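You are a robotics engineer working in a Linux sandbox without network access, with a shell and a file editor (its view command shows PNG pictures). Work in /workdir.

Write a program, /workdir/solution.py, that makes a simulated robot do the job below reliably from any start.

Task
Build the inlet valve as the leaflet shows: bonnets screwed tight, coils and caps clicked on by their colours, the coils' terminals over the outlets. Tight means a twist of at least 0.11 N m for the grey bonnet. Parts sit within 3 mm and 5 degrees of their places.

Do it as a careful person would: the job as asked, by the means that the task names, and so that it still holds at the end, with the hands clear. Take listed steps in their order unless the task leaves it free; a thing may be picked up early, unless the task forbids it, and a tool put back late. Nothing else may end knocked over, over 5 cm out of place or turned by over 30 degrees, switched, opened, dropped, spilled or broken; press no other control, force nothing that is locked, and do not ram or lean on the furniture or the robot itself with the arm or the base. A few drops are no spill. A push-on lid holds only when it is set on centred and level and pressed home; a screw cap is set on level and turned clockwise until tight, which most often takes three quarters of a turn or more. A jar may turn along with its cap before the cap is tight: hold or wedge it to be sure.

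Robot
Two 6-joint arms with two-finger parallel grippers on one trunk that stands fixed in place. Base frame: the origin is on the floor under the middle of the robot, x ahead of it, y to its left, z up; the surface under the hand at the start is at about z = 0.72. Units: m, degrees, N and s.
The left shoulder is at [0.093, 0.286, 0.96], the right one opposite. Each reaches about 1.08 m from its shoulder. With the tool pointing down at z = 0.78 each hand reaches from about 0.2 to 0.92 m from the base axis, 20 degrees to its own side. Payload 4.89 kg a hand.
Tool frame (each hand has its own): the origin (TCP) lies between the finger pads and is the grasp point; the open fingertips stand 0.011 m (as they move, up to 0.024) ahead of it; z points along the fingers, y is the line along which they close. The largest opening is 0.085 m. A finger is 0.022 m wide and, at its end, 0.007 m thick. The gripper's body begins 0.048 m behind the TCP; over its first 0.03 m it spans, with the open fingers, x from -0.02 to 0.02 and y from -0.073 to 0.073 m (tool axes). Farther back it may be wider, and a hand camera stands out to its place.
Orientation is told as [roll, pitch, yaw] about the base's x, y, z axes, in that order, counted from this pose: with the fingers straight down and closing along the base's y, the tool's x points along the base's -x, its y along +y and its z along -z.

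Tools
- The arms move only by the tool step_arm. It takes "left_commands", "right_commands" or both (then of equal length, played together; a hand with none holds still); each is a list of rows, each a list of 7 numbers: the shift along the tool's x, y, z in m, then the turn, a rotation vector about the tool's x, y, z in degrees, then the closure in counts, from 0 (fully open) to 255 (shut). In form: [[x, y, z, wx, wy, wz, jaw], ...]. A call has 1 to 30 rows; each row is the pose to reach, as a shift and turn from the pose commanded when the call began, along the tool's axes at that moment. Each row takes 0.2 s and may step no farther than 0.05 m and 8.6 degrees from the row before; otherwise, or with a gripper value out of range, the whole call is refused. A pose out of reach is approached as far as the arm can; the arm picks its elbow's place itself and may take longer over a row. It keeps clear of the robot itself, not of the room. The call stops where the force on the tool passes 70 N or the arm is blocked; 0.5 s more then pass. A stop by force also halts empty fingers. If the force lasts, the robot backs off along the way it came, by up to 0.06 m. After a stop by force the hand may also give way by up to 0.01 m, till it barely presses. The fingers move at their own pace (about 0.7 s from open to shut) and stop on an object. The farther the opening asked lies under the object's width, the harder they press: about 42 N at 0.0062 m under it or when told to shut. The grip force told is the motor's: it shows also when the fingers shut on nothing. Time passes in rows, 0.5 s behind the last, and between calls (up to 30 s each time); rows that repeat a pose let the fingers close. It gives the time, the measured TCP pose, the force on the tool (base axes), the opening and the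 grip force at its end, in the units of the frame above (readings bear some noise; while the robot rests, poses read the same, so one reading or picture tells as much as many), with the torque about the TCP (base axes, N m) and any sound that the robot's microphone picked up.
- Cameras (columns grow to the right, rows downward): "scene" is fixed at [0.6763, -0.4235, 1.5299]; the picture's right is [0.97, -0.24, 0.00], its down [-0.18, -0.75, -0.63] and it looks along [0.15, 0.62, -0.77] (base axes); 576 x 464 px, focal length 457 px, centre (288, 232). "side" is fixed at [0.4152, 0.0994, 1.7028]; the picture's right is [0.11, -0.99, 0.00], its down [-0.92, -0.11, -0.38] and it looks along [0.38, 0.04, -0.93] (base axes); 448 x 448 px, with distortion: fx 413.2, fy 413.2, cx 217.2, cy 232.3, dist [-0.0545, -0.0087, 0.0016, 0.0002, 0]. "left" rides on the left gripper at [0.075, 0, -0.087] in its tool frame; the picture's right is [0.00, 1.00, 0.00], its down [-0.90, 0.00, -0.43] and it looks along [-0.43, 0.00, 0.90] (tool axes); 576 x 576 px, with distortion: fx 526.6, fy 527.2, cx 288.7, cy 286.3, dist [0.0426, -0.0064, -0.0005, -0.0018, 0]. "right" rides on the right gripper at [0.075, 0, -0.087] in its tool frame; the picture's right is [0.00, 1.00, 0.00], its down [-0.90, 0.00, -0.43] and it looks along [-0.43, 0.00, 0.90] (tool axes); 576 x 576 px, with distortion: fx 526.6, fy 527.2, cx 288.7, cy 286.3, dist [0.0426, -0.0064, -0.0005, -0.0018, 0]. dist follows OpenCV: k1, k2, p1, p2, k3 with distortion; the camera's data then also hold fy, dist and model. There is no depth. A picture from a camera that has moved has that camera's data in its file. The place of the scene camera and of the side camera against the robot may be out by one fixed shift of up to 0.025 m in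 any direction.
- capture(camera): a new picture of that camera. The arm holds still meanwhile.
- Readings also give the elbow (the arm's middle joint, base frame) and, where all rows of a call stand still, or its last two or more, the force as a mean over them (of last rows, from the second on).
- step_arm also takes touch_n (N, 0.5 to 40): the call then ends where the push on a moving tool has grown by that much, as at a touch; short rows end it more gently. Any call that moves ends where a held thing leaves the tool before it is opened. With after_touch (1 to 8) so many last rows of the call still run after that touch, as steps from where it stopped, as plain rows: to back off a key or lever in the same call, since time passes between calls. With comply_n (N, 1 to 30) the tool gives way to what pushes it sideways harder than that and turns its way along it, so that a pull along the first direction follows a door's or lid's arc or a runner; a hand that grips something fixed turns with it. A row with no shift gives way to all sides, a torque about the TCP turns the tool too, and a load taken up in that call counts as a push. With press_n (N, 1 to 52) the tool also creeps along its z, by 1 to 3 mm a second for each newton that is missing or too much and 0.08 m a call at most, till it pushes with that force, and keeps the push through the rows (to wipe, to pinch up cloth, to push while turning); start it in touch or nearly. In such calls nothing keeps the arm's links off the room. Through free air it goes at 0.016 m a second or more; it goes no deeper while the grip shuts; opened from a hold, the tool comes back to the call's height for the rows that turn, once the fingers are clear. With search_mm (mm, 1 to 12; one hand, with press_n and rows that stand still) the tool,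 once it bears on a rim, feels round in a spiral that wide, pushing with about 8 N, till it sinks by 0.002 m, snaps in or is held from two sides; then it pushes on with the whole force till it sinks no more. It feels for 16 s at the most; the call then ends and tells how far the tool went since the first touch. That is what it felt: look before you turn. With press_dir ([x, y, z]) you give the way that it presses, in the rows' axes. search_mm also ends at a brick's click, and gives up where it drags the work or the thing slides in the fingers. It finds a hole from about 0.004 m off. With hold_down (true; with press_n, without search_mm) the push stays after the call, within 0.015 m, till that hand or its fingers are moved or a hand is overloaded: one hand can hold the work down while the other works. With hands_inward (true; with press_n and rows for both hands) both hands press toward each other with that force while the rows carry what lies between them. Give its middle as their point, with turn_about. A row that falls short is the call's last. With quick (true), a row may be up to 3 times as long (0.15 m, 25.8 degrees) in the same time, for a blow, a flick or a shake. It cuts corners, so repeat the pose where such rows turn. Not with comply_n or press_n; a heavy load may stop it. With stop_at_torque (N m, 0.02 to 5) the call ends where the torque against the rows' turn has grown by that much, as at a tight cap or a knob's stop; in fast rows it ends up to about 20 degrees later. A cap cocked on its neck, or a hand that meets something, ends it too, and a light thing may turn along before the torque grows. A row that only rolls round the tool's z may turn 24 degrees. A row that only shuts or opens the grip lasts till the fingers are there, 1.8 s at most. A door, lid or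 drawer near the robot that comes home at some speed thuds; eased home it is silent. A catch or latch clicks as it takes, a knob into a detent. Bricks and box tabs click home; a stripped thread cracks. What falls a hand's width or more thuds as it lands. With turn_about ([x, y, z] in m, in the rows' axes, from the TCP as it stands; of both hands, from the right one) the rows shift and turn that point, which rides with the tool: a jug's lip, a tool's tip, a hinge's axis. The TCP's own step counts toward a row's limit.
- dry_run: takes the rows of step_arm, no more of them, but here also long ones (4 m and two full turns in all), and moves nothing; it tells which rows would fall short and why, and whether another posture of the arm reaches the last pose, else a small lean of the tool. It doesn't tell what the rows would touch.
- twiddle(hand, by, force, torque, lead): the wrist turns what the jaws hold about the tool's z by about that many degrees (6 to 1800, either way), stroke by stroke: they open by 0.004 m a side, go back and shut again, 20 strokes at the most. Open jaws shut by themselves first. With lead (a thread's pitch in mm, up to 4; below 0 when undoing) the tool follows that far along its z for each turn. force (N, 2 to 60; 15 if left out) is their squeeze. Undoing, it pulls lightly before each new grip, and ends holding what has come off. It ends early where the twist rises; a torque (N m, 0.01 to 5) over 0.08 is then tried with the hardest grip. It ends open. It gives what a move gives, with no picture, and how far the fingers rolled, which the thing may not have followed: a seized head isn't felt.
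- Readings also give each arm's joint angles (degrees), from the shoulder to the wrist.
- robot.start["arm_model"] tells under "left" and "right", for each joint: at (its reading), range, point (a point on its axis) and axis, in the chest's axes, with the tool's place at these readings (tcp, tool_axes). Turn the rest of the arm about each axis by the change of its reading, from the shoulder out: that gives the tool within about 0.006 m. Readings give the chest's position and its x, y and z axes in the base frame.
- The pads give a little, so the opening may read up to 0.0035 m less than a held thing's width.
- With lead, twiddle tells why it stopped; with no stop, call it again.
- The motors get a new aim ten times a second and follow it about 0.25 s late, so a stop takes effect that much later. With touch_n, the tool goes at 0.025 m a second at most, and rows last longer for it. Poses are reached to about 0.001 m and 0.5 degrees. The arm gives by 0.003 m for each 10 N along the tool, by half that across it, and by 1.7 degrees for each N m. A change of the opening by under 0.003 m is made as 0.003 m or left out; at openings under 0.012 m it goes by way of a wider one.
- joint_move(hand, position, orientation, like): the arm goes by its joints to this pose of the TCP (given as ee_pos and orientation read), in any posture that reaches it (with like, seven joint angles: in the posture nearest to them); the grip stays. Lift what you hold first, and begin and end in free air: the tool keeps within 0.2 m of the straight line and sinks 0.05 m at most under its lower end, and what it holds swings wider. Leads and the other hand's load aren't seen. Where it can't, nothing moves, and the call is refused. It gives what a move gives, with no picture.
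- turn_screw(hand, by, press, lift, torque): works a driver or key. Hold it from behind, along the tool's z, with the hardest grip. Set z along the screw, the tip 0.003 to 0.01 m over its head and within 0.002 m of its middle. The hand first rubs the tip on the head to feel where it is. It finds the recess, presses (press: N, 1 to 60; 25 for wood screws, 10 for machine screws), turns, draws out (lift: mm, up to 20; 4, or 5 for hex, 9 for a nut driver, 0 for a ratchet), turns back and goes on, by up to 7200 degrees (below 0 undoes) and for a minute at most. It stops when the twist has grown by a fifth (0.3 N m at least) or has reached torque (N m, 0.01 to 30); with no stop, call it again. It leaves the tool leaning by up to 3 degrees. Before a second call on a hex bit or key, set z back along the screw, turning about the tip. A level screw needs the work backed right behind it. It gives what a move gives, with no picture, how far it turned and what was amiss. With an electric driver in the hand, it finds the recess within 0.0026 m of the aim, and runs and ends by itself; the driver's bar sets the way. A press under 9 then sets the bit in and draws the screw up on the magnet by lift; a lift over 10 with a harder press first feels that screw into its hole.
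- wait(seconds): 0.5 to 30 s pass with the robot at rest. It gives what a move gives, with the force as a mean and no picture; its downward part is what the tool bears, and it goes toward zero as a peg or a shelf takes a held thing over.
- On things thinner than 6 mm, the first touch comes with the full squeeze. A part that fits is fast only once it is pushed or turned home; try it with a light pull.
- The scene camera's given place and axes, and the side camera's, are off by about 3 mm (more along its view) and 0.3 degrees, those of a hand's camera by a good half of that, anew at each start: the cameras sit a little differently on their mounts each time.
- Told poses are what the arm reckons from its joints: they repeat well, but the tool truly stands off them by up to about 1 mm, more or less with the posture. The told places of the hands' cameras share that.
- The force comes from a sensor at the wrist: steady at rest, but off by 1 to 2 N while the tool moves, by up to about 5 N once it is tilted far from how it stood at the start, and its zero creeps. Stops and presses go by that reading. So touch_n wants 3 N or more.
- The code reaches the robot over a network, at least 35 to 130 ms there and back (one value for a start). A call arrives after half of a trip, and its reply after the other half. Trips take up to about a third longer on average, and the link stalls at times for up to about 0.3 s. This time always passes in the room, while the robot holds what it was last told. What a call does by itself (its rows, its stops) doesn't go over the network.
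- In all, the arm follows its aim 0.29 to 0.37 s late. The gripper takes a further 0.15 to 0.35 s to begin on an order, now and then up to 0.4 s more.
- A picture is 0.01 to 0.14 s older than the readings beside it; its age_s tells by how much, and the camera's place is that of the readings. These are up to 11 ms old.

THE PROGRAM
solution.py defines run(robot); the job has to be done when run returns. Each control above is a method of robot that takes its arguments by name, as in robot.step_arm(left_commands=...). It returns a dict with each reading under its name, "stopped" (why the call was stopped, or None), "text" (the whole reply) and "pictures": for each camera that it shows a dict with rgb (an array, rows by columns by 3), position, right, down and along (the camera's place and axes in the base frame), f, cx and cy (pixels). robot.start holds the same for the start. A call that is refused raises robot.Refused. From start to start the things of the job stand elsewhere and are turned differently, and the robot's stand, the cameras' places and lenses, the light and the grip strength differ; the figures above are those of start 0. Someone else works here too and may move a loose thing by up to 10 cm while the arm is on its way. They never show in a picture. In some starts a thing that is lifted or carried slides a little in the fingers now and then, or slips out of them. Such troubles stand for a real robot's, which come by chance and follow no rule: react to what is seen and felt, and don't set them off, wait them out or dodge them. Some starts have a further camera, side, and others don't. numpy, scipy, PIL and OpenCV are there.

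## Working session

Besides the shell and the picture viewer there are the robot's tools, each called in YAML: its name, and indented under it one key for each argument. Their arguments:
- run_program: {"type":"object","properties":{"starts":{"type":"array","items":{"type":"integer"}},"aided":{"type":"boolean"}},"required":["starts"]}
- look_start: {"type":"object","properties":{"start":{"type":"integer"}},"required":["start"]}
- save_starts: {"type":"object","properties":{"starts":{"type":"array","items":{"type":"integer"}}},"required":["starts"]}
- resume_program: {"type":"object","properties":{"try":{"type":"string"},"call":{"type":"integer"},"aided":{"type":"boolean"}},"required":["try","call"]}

Start 0 reads:
t: 0.0
left_ee_pos: [0.6523, 0.4275, 1.0021]
left_orientation: [0.0, 0.0, 0.0]
left_wrist_force: [0.0, 0.0, 0.0]
left_moment: [0.0, 0.0, 0.0]
left_grip_width: 0.0852
left_gripper_force: 0.0
left_joint angles: [-13.8, 14.5, 0.0, 94.5, 108.9, 90.0, -13.9]
left_elbow: [0.1651, 0.4391, 1.372]
right_ee_pos: [0.5525, -0.0937, 1.0287]
right_orientation: [0.0, 0.0, 0.0]
right_wrist_force: [0.0, 0.0, 0.0]
right_moment: [0.0, 0.0, 0.0]
right_grip_width: 0.0852
right_gripper_force: 0.1
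right_joint angles: [20.4, 13.2, 0.0, 92.1, 105.3, 90.0, 20.4]
right_elbow: [0.1479, -0.38, 1.3742]
chest position: [0.0, -0.0001, 0.9601]
chest axes: [[1.0, -0.0002, 0.0], [0.0002, 1.0, 0.0], [0.0, 0.0, 1.0]]
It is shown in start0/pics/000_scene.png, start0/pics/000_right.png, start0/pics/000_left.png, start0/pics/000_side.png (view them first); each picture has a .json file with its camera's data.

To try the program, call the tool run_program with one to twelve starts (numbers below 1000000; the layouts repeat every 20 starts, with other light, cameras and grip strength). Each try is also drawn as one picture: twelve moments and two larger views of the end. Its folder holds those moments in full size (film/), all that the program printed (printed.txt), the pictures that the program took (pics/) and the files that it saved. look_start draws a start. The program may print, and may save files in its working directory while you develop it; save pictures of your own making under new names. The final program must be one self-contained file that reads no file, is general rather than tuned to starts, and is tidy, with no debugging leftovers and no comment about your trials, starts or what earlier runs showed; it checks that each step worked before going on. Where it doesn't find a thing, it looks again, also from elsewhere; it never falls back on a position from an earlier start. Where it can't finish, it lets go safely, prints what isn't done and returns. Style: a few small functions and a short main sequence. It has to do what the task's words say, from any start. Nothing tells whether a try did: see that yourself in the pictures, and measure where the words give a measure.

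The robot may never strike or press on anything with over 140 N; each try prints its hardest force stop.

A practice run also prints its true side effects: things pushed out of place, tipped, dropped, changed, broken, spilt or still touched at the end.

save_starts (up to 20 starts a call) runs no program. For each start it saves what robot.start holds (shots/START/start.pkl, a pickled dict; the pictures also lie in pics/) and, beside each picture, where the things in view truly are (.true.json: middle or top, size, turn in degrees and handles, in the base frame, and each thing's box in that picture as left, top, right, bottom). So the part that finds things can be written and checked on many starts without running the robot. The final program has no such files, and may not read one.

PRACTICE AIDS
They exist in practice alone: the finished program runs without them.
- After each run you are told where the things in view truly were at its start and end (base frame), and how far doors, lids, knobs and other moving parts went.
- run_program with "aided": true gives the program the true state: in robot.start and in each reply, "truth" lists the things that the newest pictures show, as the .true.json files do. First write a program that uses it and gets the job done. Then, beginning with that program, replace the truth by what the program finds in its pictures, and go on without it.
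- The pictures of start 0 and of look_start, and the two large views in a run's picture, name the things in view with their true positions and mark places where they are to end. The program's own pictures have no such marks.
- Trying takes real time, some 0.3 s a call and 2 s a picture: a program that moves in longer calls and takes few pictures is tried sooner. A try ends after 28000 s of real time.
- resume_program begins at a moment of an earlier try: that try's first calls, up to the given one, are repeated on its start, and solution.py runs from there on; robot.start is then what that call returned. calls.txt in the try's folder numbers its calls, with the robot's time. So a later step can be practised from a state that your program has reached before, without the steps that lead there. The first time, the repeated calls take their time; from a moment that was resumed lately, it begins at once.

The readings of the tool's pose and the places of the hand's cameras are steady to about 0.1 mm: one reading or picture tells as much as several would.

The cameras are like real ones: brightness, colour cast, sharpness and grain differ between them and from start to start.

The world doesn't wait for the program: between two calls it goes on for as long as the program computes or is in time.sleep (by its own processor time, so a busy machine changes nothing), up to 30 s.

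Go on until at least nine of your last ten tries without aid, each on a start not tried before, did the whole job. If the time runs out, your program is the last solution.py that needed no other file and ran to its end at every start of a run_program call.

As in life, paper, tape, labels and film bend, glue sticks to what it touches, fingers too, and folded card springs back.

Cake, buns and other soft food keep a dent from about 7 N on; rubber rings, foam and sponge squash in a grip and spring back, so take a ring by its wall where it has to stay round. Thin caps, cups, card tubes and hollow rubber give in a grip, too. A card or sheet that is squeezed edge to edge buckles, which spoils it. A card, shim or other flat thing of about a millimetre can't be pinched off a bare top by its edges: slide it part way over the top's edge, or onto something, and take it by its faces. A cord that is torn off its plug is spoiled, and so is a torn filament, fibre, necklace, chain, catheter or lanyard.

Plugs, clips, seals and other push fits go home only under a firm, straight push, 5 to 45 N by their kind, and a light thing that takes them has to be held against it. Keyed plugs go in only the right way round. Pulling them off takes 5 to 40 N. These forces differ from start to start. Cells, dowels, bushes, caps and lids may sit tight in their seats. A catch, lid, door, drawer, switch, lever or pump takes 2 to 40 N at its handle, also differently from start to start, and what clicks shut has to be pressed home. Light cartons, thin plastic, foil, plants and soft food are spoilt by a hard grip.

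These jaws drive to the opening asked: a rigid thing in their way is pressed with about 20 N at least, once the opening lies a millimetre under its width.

```bash
cd /workdir; ls -laR . | head -50; cat start0/pics/*.json; nproc; free -g
```

```text
.:
total 16
drwxr-xr-x  4 agent agent 4096 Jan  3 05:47 .
drwxr-xr-x 22 root  root  4096 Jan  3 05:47 ..
drwxr-xr-x  2 agent agent 4096 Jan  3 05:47 pics
drwxr-xr-x  3 agent agent 4096 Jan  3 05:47 start0

./pics:
total 8
drwxr-xr-x 2 agent agent 4096 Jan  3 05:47 .
drwxr-xr-x 4 agent agent 4096 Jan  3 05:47 ..

./start0:
total 12
drwxr-xr-x 3 agent agent 4096 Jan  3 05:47 .
drwxr-xr-x 4 agent agent 4096 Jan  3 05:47 ..
drwxr-xr-x 2 agent agent 4096 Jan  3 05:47 pics

./start0/pics:
total 1560
drwxr-xr-x 2 agent agent   4096 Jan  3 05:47 .
drwxr-xr-x 3 agent agent   4096 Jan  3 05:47 ..
-rw-r--r-- 1 agent agent    274 Jan  1  1970 000_left.json
-rw-r--r-- 1 agent agent 346888 Jan  1  1970 000_left.png
-rw-r--r-- 1 agent agent    274 Jan  1  1970 000_right.json
-rw-r--r-- 1 agent agent 386189 Jan  1  1970 000_right.png
-rw-r--r-- 1 agent agent    199 Jan  1  1970 000_scene.json
-rw-r--r-- 1 agent agent 481253 Jan  1  1970 000_scene.png
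-rw-r--r-- 1 agent agent    276 Jan  1  1970 000_side.json
-rw-r--r-- 1 agent agent 350169 Jan  1  1970 000_side.png
{"position": [0.5763, 0.4279, 1.09], "right": [0.0006, 1.0, -0.0002], "down": [0.9025, -0.0005, 0.4307], "along": [0.4307, -0.0004, -0.9025], "f": 526.6, "cx": 288.7, "cy": 286.3, "fy": 527.2, "dist": [0.0426, -0.0064, -0.0005, -0.0018, 0], "model": "radial", "age_s": 0.03}{"position": [0.4776, -0.0951, 1.117], "right": [0.0005, 1.0, 0.0015], "down": [0.9024, -0.0011, 0.431], "along": [0.4311, 0.0011, -0.9024], "f": 526.6, "cx": 288.7, "cy": 286.3, "fy": 527.2, "dist": [0.0426, -0.0064, -0.0005, -0.0018, 0], "model": "radial", "age_s": 0.027}{"position": [0.6763, -0.4235, 1.5299], "right": [0.9719, -0.2356, 0.0], "down": [-0.1824, -0.7524, -0.6329], "along": [0.1491, 0.6151, -0.7742], "f": 456.9, "cx": 288.0, "cy": 232.0, "age_s": 0.056}{"position": [0.4152, 0.0994, 1.7028], "right": [0.1138, -0.9935, 0.0], "down": [-0.9199, -0.1054, -0.3778], "along": [0.3754, 0.043, -0.9259], "f": 413.2, "cx": 217.2, "cy": 232.3, "fy": 413.2, "dist": [-0.0545, -0.0087, 0.0016, 0.0002, 0], "model": "radial", "age_s": 0.069}2
               total        used        free      shared  buff/cache   available
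Mem:               3           0           3           0           0           3
Swap:              0           0           0
```

View /workdir/start0/pics/000_scene.png

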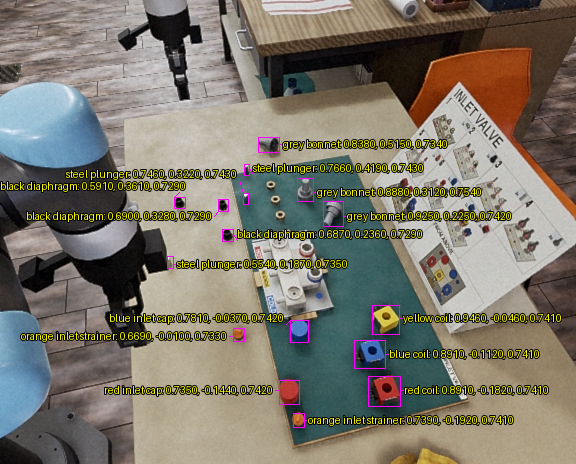

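View /workdir/start0/pics/000_right.png

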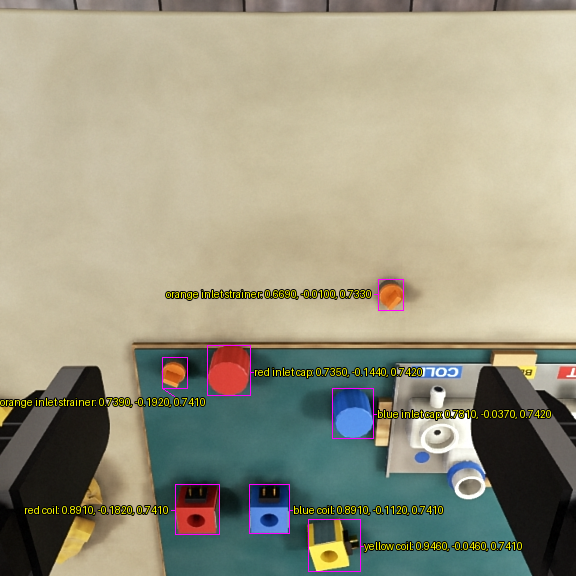

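View /workdir/start0/pics/000_left.png

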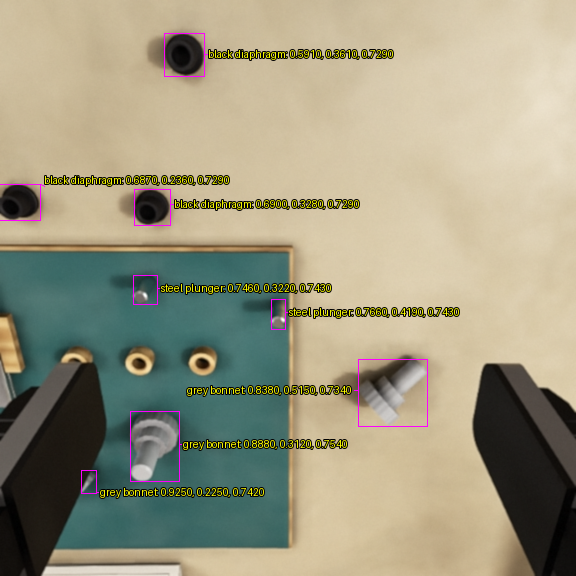

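View /workdir/start0/pics/000_side.png

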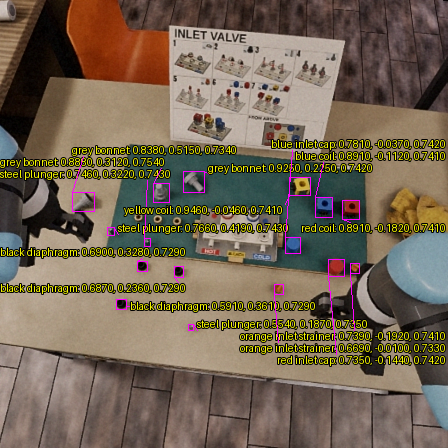

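save_starts:
  starts: [0,1,2,3,4,5,6,7,8,9,10,11,12,13,14,15,16,17,18,19]

```text
shots/0: start.pkl, pics/000_scene.true.json, pics/000_right.true.json, pics/000_left.true.json, pics/000_side.true.json
shots/1: start.pkl, pics/000_scene.true.json, pics/000_right.true.json, pics/000_left.true.json, pics/000_side.true.json
shots/2: start.pkl, pics/000_scene.true.json, pics/000_right.true.json, pics/000_left.true.json, pics/000_side.true.json
shots/3: start.pkl, pics/000_scene.true.json, pics/000_right.true.json, pics/000_left.true.json, pics/000_side.true.json
shots/4: start.pkl, pics/000_scene.true.json, pics/000_right.true.json, pics/000_left.true.json, pics/000_side.true.json
shots/5: start.pkl, pics/000_scene.true.json, pics/000_right.true.json, pics/000_left.true.json, pics/000_side.true.json
shots/6: start.pkl, pics/000_scene.true.json, pics/000_right.true.json, pics/000_left.true.json, pics/000_side.true.json
shots/7: start.pkl, pics/000_scene.true.json, pics/000_right.true.json, pics/000_left.true.json, pics/000_side.true.json
shots/8: start.pkl, pics/000_scene.true.json, pics/000_right.true.json, pics/000_left.true.json, pics/000_side.true.json
shots/9: start.pkl, pics/000_scene.true.json, pics/000_right.true.json, pics/000_left.true.json, pics/000_side.true.json
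shots/10: start.pkl, pics/000_scene.true.json, pics/000_right.true.json, pics/000_left.true.json, pics/000_side.true.json
shots/11: start.pkl, pics/000_scene.true.json, pics/000_right.true.json, pics/000_left.true.json, pics/000_side.true.json
shots/12: start.pkl, pics/000_scene.true.json, pics/000_right.true.json, pics/000_left.true.json, pics/000_side.true.json
shots/13: start.pkl, pics/000_scene.true.json, pics/000_right.true.json, pics/000_left.true.json, pics/000_side.true.json
shots/14: start.pkl, pics/000_scene.true.json, pics/000_right.true.json, pics/000_left.true.json, pics/000_side.true.json
shots/15: start.pkl, pics/000_scene.true.json, pics/000_right.true.json, pics/000_left.true.json, pics/000_side.true.json
shots/16: start.pkl, pics/000_scene.true.json, pics/000_right.true.json, pics/000_left.true.json, pics/000_side.true.json
shots/17: start.pkl, pics/000_scene.true.json, pics/000_right.true.json, pics/000_left.true.json, pics/000_side.true.json
shots/18: start.pkl, pics/000_scene.true.json, pics/000_right.true.json, pics/000_left.true.json, pics/000_side.true.json
shots/19: start.pkl, pics/000_scene.true.json, pics/000_right.true.json, pics/000_left.true.json, pics/000_side.true.json
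```

```bash
cd /workdir; ls -R shots/0; cat shots/0/pics/000_scene.true.json; echo; python3 -c "
import pickle
d=pickle.load(open('shots/0/start.pkl','rb'))
for k,v in d.items():
    if k!='pictures': print(k, v)
for k,v in d['pictures'].items():
    print(k, {a:(b if a!='rgb' else b.shape) for a,b in v.items()})
"; python3 -V; pip list 2>/dev/null; which gcc g++ cc clang
```

```text
shots/0:
pics
start.pkl

shots/0/pics:
000_left.json
000_left.png
000_left.true.json
000_right.json
000_right.png
000_right.true.json
000_scene.json
000_scene.png
000_scene.true.json
000_side.json
000_side.png
000_side.true.json
{"time_s": 0.0, "things": [{"name": "black diaphragm", "centre": [0.687, 0.236, 0.729], "size": [0.024, 0.024, 0.019], "yaw": -155.0, "tilt": 0, "foot_top_z": [0.72, 0.739], "box": [222, 229, 233, 241]}, {"name": "steel plunger", "centre": [0.554, 0.187, 0.735], "size": [0.01, 0.01, 0.03], "yaw": 11.0, "tilt": 0, "foot_top_z": [0.72, 0.75], "box": [167, 256, 173, 268]}, {"name": "black diaphragm", "centre": [0.69, 0.328, 0.729], "size": [0.024, 0.024, 0.019], "yaw": 68.0, "tilt": 0, "foot_top_z": [0.72, 0.739], "box": [218, 199, 228, 211]}, {"name": "steel plunger", "centre": [0.766, 0.419, 0.743], "size": [0.01, 0.01, 0.03], "yaw": 2.0, "tilt": 0, "foot_top_z": [0.728, 0.758], "box": [244, 164, 249, 175]}, {"name": "black diaphragm", "centre": [0.591, 0.361, 0.729], "size": [0.024, 0.024, 0.019], "yaw": 114.0, "tilt": 0, "foot_top_z": [0.72, 0.739], "box": [174, 197, 185, 208]}, {"name": "steel plunger", "centre": [0.746, 0.322, 0.743], "size": [0.01, 0.01, 0.03], "yaw": 75.0, "tilt": 0, "foot_top_z": [0.728, 0.758], "box": [243, 193, 248, 204]}, {"name": "orange inlet strainer", "centre": [0.739, -0.192, 0.741], "size": [0.019, 0.019, 0.027], "yaw": 63.0, "tilt":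 0, "foot_top_z": [0.728, 0.755], "box": [293, 413, 304, 427]}, {"name": "orange inlet strainer", "centre": [0.669, -0.01, 0.733], "size": [0.019, 0.019, 0.027], "yaw": 146.0, "tilt": 0, "foot_top_z": [0.72, 0.747], "box": [233, 328, 244, 341]}, {"name": "grey bonnet", "centre": [0.925, 0.225, 0.742], "size": [0.039, 0.037, 0.052], "yaw": -40.0, "tilt": 105, "foot_top_z": [0.718, 0.767], "box": [323, 201, 343, 226]}, {"name": "red coil", "centre": [0.891, -0.182, 0.741], "size": [0.038, 0.048, 0.027], "yaw": -90.0, "tilt": 0, "foot_top_z": [0.728, 0.755], "box": [368, 376, 400, 406]}, {"name": "grey bonnet", "centre": [0.888, 0.312, 0.754], "size": [0.039, 0.037, 0.052], "yaw": -90.0, "tilt": 0, "foot_top_z": [0.728, 0.78], "box": [297, 178, 313, 201]}, {"name": "yellow coil", "centre": [0.946, -0.046, 0.741], "size": [0.038, 0.048, 0.027], "yaw": -166.0, "tilt": 0, "foot_top_z": [0.728, 0.755], "box": [372, 305, 399, 334]}, {"name": "grey bonnet", "centre": [0.838, 0.515, 0.734], "size": [0.039, 0.037, 0.052], "yaw": -140.0, "tilt": 105, "foot_top_z": [0.71, 0.759], "box": [258, 137, 279, 152]}, {"name": "blue coil", "centre": [0.891, -0.112, 0.741], "size": [0.038, 0.048, 0.027], "yaw": -90.0, "tilt": 0, "foot_top_z": [0.728, 0.755], "box": [354, 340, 385, 368]}, {"name": "red inlet cap", "centre": [0.735, -0.144, 0.742], "size": [0.034, 0.034, 0.028], "yaw": 70.0, "tilt": 0, "foot_top_z": [0.728, 0.755], "box": [279, 380, 299, 404]}, {"name": "blue inlet cap", "centre": [0.781, -0.037, 0.742], "size": [0.034, 0.034, 0.028], "yaw": -80.0, "tilt": 0, "foot_top_z": [0.728, 0.755], "box": [290, 320, 308, 342]}]}
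stopped None
text t: 0.0
left_ee_pos: [0.6523, 0.4275, 1.0021]
left_orientation: [0.0, 0.0, 0.0]
left_wrist_force: [0.0, 0.0, 0.0]
left_moment: [0.0, 0.0, 0.0]
left_grip_width: 0.0852
left_gripper_force: 0.0
left_joint angles: [-13.8, 14.5, 0.0, 94.5, 108.9, 90.0, -13.9]
left_elbow: [0.1651, 0.4391, 1.372]
right_ee_pos: [0.5525, -0.0937, 1.0287]
right_orientation: [0.0, 0.0, 0.0]
right_wrist_force: [0.0, 0.0, 0.0]
right_moment: [0.0, 0.0, 0.0]
right_grip_width: 0.0852
right_gripper_force: 0.1
right_joint angles: [20.4, 13.2, 0.0, 92.1, 105.3, 90.0, 20.4]
right_elbow: [0.1479, -0.38, 1.3742]
chest position: [0.0, -0.0001, 0.9601]
chest axes: [[1.0, -0.0002, 0.0], [0.0002, 1.0, 0.0], [0.0, 0.0, 1.0]]
t 0.0
left_ee_pos [0.6523, 0.4275, 1.0021]
left_orientation [0.0, 0.0, 0.0]
left_wrist_force [0.0, 0.0, 0.0]
left_moment [0.0, 0.0, 0.0]
left_grip_width 0.0852
left_gripper_force 0.0
left_joint angles [-13.8, 14.5, 0.0, 94.5, 108.9, 90.0, -13.9]
left_elbow [0.1651, 0.4391, 1.372]
right_ee_pos [0.5525, -0.0937, 1.0287]
right_orientation [0.0, 0.0, 0.0]
right_wrist_force [0.0, 0.0, 0.0]
right_moment [0.0, 0.0, 0.0]
right_grip_width 0.0852
right_gripper_force 0.1
right_joint angles [20.4, 13.2, 0.0, 92.1, 105.3, 90.0, 20.4]
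right_elbow [0.1479, -0.38, 1.3742]
chest position [0.0, -0.0001, 0.9601]
chest axes [[1.0, -0.0002, 0.0], [0.0002, 1.0, 0.0], [0.0, 0.0, 1.0]]
arm_model {'left': {'at': [-13.83, 14.47, 0.0, 94.47, 108.94, 89.98, -13.86], 'range': [[-170.0, 170.0], [-95.0, 112.0], [0.0, 0.0], [2.0, 164.0], [-66.0, 273.0], [-170.0, 170.0], [-175.0, 175.0]], 'point': [[0.06, 0.42, 0.0], [0.093, 0.286, 0.0], [0.093, 0.286, 0.0], [0.1648, 0.4386, 0.4115], [0.5248, 0.5272, 0.2842], [0.5552, 0.4039, 0.2842], [0.6523, 0.4278, 0.1842]], 'axis': [[0.0, 0.0, -1.0], [-0.2391, 0.971, 0.0], [0.0, 0.0, 0.0], [-0.2391, 0.971, 0.0], [0.2391, -0.971, 0.0], [0.971, 0.2391, -0.0001], [0.0, 0.0004, 1.0]], 'slides': [False, False, False, False, False, False, False], 'tcp': [0.6523, 0.4277, 0.0422], 'tool_axes': [[-1.0, 0.0005, 0.0], [0.0005, 1.0, -0.0004], [0.0, -0.0004, -1.0]]}, 'right': {'at': [20.4, 13.2, 0.0, 92.05, 105.28, 89.96, 20.43], 'range': [[-170.0, 170.0], [-95.0, 112.0], [0.0, 0.0], [2.0, 164.0], [-66.0, 273.0], [-170.0, 170.0], [-175.0, 175.0]], 'point': [[0.06, -0.42, 0.0], [0.0119, -0.2907, 0.0], [0.0119, -0.2907, 0.0], [0.1485, -0.3796, 0.4138], [0.503, -0.2478, 0.3106], [0.4587, -0.1287, 0.3106], [0.5525, -0.0938, 0.2107]], 'axis': [[0.0, 0.0, 1.0], [-0.3486, 0.9373, 0.0], [0.0, 0.0, 0.0], [-0.3486, 0.9373, 0.0], [0.3486, -0.9373, 0.0], [-0.9373, -0.3486, -0.0005], [0.0003, 0.0008, -1.0]], 'slides': [False, False, False, False, False, False, False], 'tcp': [0.5525, -0.0937, 0.0686], 'tool_axes': [[-1.0, 0.0005, -0.0003], [0.0005, 1.0, 0.0008], [0.0003, 0.0008, -1.0]]}}
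scene {'position': array([ 0.6763, -0.4235,  1.5299]), 'right': array([ 0.9719, -0.2356,  0.    ]), 'down': array([-0.1824, -0.7524, -0.6329]), 'along': array([ 0.1491,  0.6151, -0.7742]), 'f': 456.9, 'cx': 288.0, 'cy': 232.0, 'age_s': 0.056, 'rgb': (464, 576, 3)}
right {'position': array([ 0.4776, -0.0951,  1.117 ]), 'right': array([5.0e-04, 1.0e+00, 1.5e-03]), 'down': array([ 0.9024, -0.0011,  0.431 ]), 'along': array([ 0.4311,  0.0011, -0.9024]), 'f': 526.6, 'cx': 288.7, 'cy': 286.3, 'fy': 527.2, 'dist': array([ 0.0426, -0.0064, -0.0005, -0.0018,  0.    ]), 'model': 'radial', 'age_s': 0.027, 'rgb': (576, 576, 3)}
left {'position': array([0.5763, 0.4279, 1.09  ]), 'right': array([ 6.e-04,  1.e+00, -2.e-04]), 'down': array([ 9.025e-01, -5.000e-04,  4.307e-01]), 'along': array([ 4.307e-01, -4.000e-04, -9.025e-01]), 'f': 526.6, 'cx': 288.7, 'cy': 286.3, 'fy': 527.2, 'dist': array([ 0.0426, -0.0064, -0.0005, -0.0018,  0.    ]), 'model': 'radial', 'age_s': 0.03, 'rgb': (576, 576, 3)}
side {'position': array([0.4152, 0.0994, 1.7028]), 'right': array([ 0.1138, -0.9935,  0.    ]), 'down': array([-0.9199, -0.1054, -0.3778]), 'along': array([ 0.3754,  0.043 , -0.9259]), 'f': 413.2, 'cx': 217.2, 'cy': 232.3, 'fy': 413.2, 'dist': array([-0.0545, -0.0087,  0.0016,  0.0002,  0.    ]), 'model': 'radial', 'age_s': 0.069, 'rgb': (448, 448, 3)}
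Python 3.13.15which: no gcc in (/usr/local/sbin:/usr/local/bin:/usr/sbin:/usr/bin:/sbin:/bin)
which: no g++ in (/usr/local/sbin:/usr/local/bin:/usr/sbin:/usr/bin:/sbin:/bin)
which: no cc in (/usr/local/sbin:/usr/local/bin:/usr/sbin:/usr/bin:/sbin:/bin)
which: no clang in (/usr/local/sbin:/usr/local/bin:/usr/sbin:/usr/bin:/sbin:/bin)
```

```bash
cd /workdir; mkdir -p v; python3 - <<'E'
import pickle,numpy as np,cv2
for cam in ['scene','side']:
  for part in range(2):
    ims=[]
    for s in range(part*10,part*10+10):
        d=pickle.load(open(f'shots/{s}/start.pkl','rb'))
        p=d['pictures'].get(cam)
        im=p['rgb'] if p else np.zeros((464,576,3),np.uint8)
        print(s,cam,im.shape, p and p['position'], p and p['f'], d['left_ee_pos'], d['right_ee_pos'], d['chest position'], d['pictures']['left']['f'], d['pictures']['left']['rgb'].shape)
        im=cv2.resize(im,(480,400),interpolation=cv2.INTER_AREA)[:,:,::-1].copy()
        cv2.putText(im,str(s),(5,25),0,0.8,(0,255,255),2)
        ims.append(im)
    ims+= [np.zeros_like(ims[0])]*2
    cv2.imwrite(f'v/{cam}{part}.png',np.vstack([np.hstack(ims[i*4:i*4+4]) for i in range(3)]))
E
```

```text
0 scene (464, 576, 3) [ 0.6763 -0.4235  1.5299] 456.9 [0.6523, 0.4275, 1.0021] [0.5525, -0.0937, 1.0287] [0.0, -0.0001, 0.9601] 526.6 (576, 576, 3)
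1 scene (464, 576, 3) [ 0.5218 -0.7888  1.3735] 559.3 [0.659, 0.1838, 1.0122] [0.5818, -0.3787, 1.0533] [0.0001, -0.0, 0.9599] 526.6 (576, 576, 3)
2 scene (464, 576, 3) [ 0.5231 -0.9563  1.5157] 637.4 [0.6196, 0.2475, 0.9938] [0.5332, -0.1723, 0.9848] [0.0, 0.0002, 0.9599] 526.6 (576, 576, 3)
3 scene (464, 576, 3) [ 0.673  -0.5495  1.4169] 497.2 [0.5671, 0.3547, 0.9792] [0.5824, -0.1294, 1.0163] [-0.0001, 0.0002, 0.96] 526.6 (576, 576, 3)
4 scene (464, 576, 3) [ 1.288  -0.01    1.4665] 498.3 [0.6091, 0.2704, 0.982] [0.6394, -0.1478, 1.0607] [0.0, 0.0002, 0.9601] 526.6 (576, 576, 3)
5 scene (464, 576, 3) [ 0.4691 -0.5557  1.8764] 637.4 [0.6609, 0.4385, 1.073] [0.5344, -0.1702, 0.973] [0.0002, -0.0, 0.96] 526.6 (576, 576, 3)
6 scene (464, 576, 3) [ 0.5094 -0.7365  1.3603] 545.5 [0.6826, 0.2504, 1.0235] [0.6785, -0.2523, 1.0499] [-0.0, 0.0001, 0.9601] 526.6 (576, 576, 3)
7 scene (464, 576, 3) [ 1.2346 -0.2947  1.5571] 499.7 [0.7173, 0.2146, 0.9733] [0.6497, -0.3005, 1.0463] [-0.0, -0.0003, 0.9601] 526.6 (576, 576, 3)
8 scene (464, 576, 3) [1.3311 0.1548 1.4922] 542.4 [0.6173, 0.2236, 1.0073] [0.5962, -0.3103, 1.0269] [-0.0, -0.0001, 0.9599] 526.6 (576, 576, 3)
9 scene (464, 576, 3) [0.7939 0.5153 1.5761] 463.3 [0.5396, 0.1515, 1.0721] [0.6395, -0.3656, 1.017] [-0.0001, 0.0001, 0.96] 526.6 (576, 576, 3)
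10 scene (464, 576, 3) [ 1.3564 -0.0522  1.3808] 517.7 [0.6601, 0.2992, 1.0074] [0.6216, -0.2554, 0.996] [-0.0001, 0.0002, 0.96] 526.6 (576, 576, 3)
11 scene (464, 576, 3) [ 0.5409 -0.7809  1.3376] 553.9 [0.6162, 0.157, 1.048] [0.5561, -0.3357, 1.0357] [-0.0, 0.0, 0.9601] 526.6 (576, 576, 3)
12 scene (464, 576, 3) [0.1802 0.8823 1.5205] 637.4 [0.6226, 0.2391, 1.0278] [0.7282, -0.3344, 0.9993] [-0.0, -0.0001, 0.9601] 526.6 (576, 576, 3)
13 scene (464, 576, 3) [1.2132 0.5313 1.4049] 497.7 [0.6713, 0.3156, 1.0078] [0.5357, -0.1669, 1.0762] [-0.0002, 0.0, 0.9601] 526.6 (576, 576, 3)
14 scene (464, 576, 3) [1.2457 0.1319 1.5739] 477.6 [0.5907, 0.3461, 1.0623] [0.5932, -0.1157, 1.0217] [0.0, -0.0001, 0.9598] 526.6 (576, 576, 3)
15 scene (464, 576, 3) [0.4477 0.8917 1.7329] 637.4 [0.5065, 0.3772, 1.0282] [0.5895, -0.1645, 1.0435] [0.0, 0.0001, 0.96] 526.6 (576, 576, 3)
16 scene (464, 576, 3) [ 1.1816 -0.0378  1.5854] 489.1 [0.6226, 0.2044, 0.9832] [0.701, -0.3241, 1.0237] [0.0001, -0.0002, 0.9599] 526.6 (576, 576, 3)
17 scene (464, 576, 3) [1.0376 0.6959 1.3857] 504.6 [0.689, 0.3002, 0.9969] [0.6164, -0.2882, 1.0037] [0.0001, -0.0, 0.9599] 526.6 (576, 576, 3)
18 scene (464, 576, 3) [ 0.6515 -0.6177  1.4843] 488.8 [0.5299, 0.1839, 1.0642] [0.5332, -0.1729, 1.0698] [-0.0, -0.0, 0.9601] 526.6 (576, 576, 3)
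19 scene (464, 576, 3) [ 0.4288 -0.9618  1.5383] 637.4 [0.5848, 0.1876, 0.9896] [0.5282, -0.1875, 1.0606] [0.0001, -0.0, 0.96] 526.6 (576, 576, 3)
0 side (448, 448, 3) [0.4152 0.0994 1.7028] 413.2 [0.6523, 0.4275, 1.0021] [0.5525, -0.0937, 1.0287] [0.0, -0.0001, 0.9601] 526.6 (576, 576, 3)
1 side (448, 448, 3) [ 0.4832 -0.2516  1.7146] 407.8 [0.659, 0.1838, 1.0122] [0.5818, -0.3787, 1.0533] [0.0001, -0.0, 0.9599] 526.6 (576, 576, 3)
2 side (448, 448, 3) [ 0.4223 -0.1111  2.0388] 579.0 [0.6196, 0.2475, 0.9938] [0.5332, -0.1723, 0.9848] [0.0, 0.0002, 0.9599] 526.6 (576, 576, 3)
3 side (448, 448, 3) [0.4692 0.0937 1.6892] 397.0 [0.5671, 0.3547, 0.9792] [0.5824, -0.1294, 1.0163] [-0.0001, 0.0002, 0.96] 526.6 (576, 576, 3)
4 side (448, 448, 3) [0.3707 0.1467 2.0666] 564.1 [0.6091, 0.2704, 0.982] [0.6394, -0.1478, 1.0607] [0.0, 0.0002, 0.9601] 526.6 (576, 576, 3)
5 side (448, 448, 3) [0.6101 0.1318 1.7516] 401.3 [0.6609, 0.4385, 1.073] [0.5344, -0.1702, 0.973] [0.0002, -0.0, 0.96] 526.6 (576, 576, 3)
6 side (448, 448, 3) [ 0.3471 -0.0683  1.6992] 414.4 [0.6826, 0.2504, 1.0235] [0.6785, -0.2523, 1.0499] [-0.0, 0.0001, 0.9601] 526.6 (576, 576, 3)
7 side (448, 448, 3) [ 0.6097 -0.2116  1.7425] 415.2 [0.7173, 0.2146, 0.9733] [0.6497, -0.3005, 1.0463] [-0.0, -0.0003, 0.9601] 526.6 (576, 576, 3)
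8 side (448, 448, 3) [ 0.6435 -0.1986  1.7444] 382.6 [0.6173, 0.2236, 1.0073] [0.5962, -0.3103, 1.0269] [-0.0, -0.0001, 0.9599] 526.6 (576, 576, 3)
9 side (448, 448, 3) [ 0.5473 -0.0811  1.7417] 364.8 [0.5396, 0.1515, 1.0721] [0.6395, -0.3656, 1.017] [-0.0001, 0.0001, 0.96] 526.6 (576, 576, 3)
10 side (448, 448, 3) [0.4233 0.0378 1.6805] 434.8 [0.6601, 0.2992, 1.0074] [0.6216, -0.2554, 0.996] [-0.0001, 0.0002, 0.96] 526.6 (576, 576, 3)
11 side (448, 448, 3) [ 0.5197 -0.2661  1.7364] 397.7 [0.6162, 0.157, 1.048] [0.5561, -0.3357, 1.0357] [-0.0, 0.0, 0.9601] 526.6 (576, 576, 3)
12 side (448, 448, 3) [ 0.3345 -0.1653  2.0089] 579.0 [0.6226, 0.2391, 1.0278] [0.7282, -0.3344, 0.9993] [-0.0, -0.0001, 0.9601] 526.6 (576, 576, 3)
13 side (448, 448, 3) [ 0.5712 -0.1894  1.7421] 393.8 [0.6713, 0.3156, 1.0078] [0.5357, -0.1669, 1.0762] [-0.0002, 0.0, 0.9601] 526.6 (576, 576, 3)
14 side (448, 448, 3) [0.6057 0.2857 1.7405] 455.3 [0.5907, 0.3461, 1.0623] [0.5932, -0.1157, 1.0217] [0.0, -0.0001, 0.9598] 526.6 (576, 576, 3)
15 side (448, 448, 3) [0.4672 0.1031 1.7009] 393.7 [0.5065, 0.3772, 1.0282] [0.5895, -0.1645, 1.0435] [0.0, 0.0001, 0.96] 526.6 (576, 576, 3)
16 side (448, 448, 3) [ 0.4447 -0.0978  1.7265] 401.3 [0.6226, 0.2044, 0.9832] [0.701, -0.3241, 1.0237] [0.0001, -0.0002, 0.9599] 526.6 (576, 576, 3)
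17 side (448, 448, 3) [0.5895 0.0474 1.7564] 419.3 [0.689, 0.3002, 0.9969] [0.6164, -0.2882, 1.0037] [0.0001, -0.0, 0.9599] 526.6 (576, 576, 3)
18 side (448, 448, 3) [0.5123 0.0679 2.0833] 525.1 [0.5299, 0.1839, 1.0642] [0.5332, -0.1729, 1.0698] [-0.0, -0.0, 0.9601] 526.6 (576, 576, 3)
19 side (448, 448, 3) [ 0.4152 -0.3041  2.0224] 554.3 [0.5848, 0.1876, 0.9896] [0.5282, -0.1875, 1.0606] [0.0001, -0.0, 0.96] 526.6 (576, 576, 3)
```

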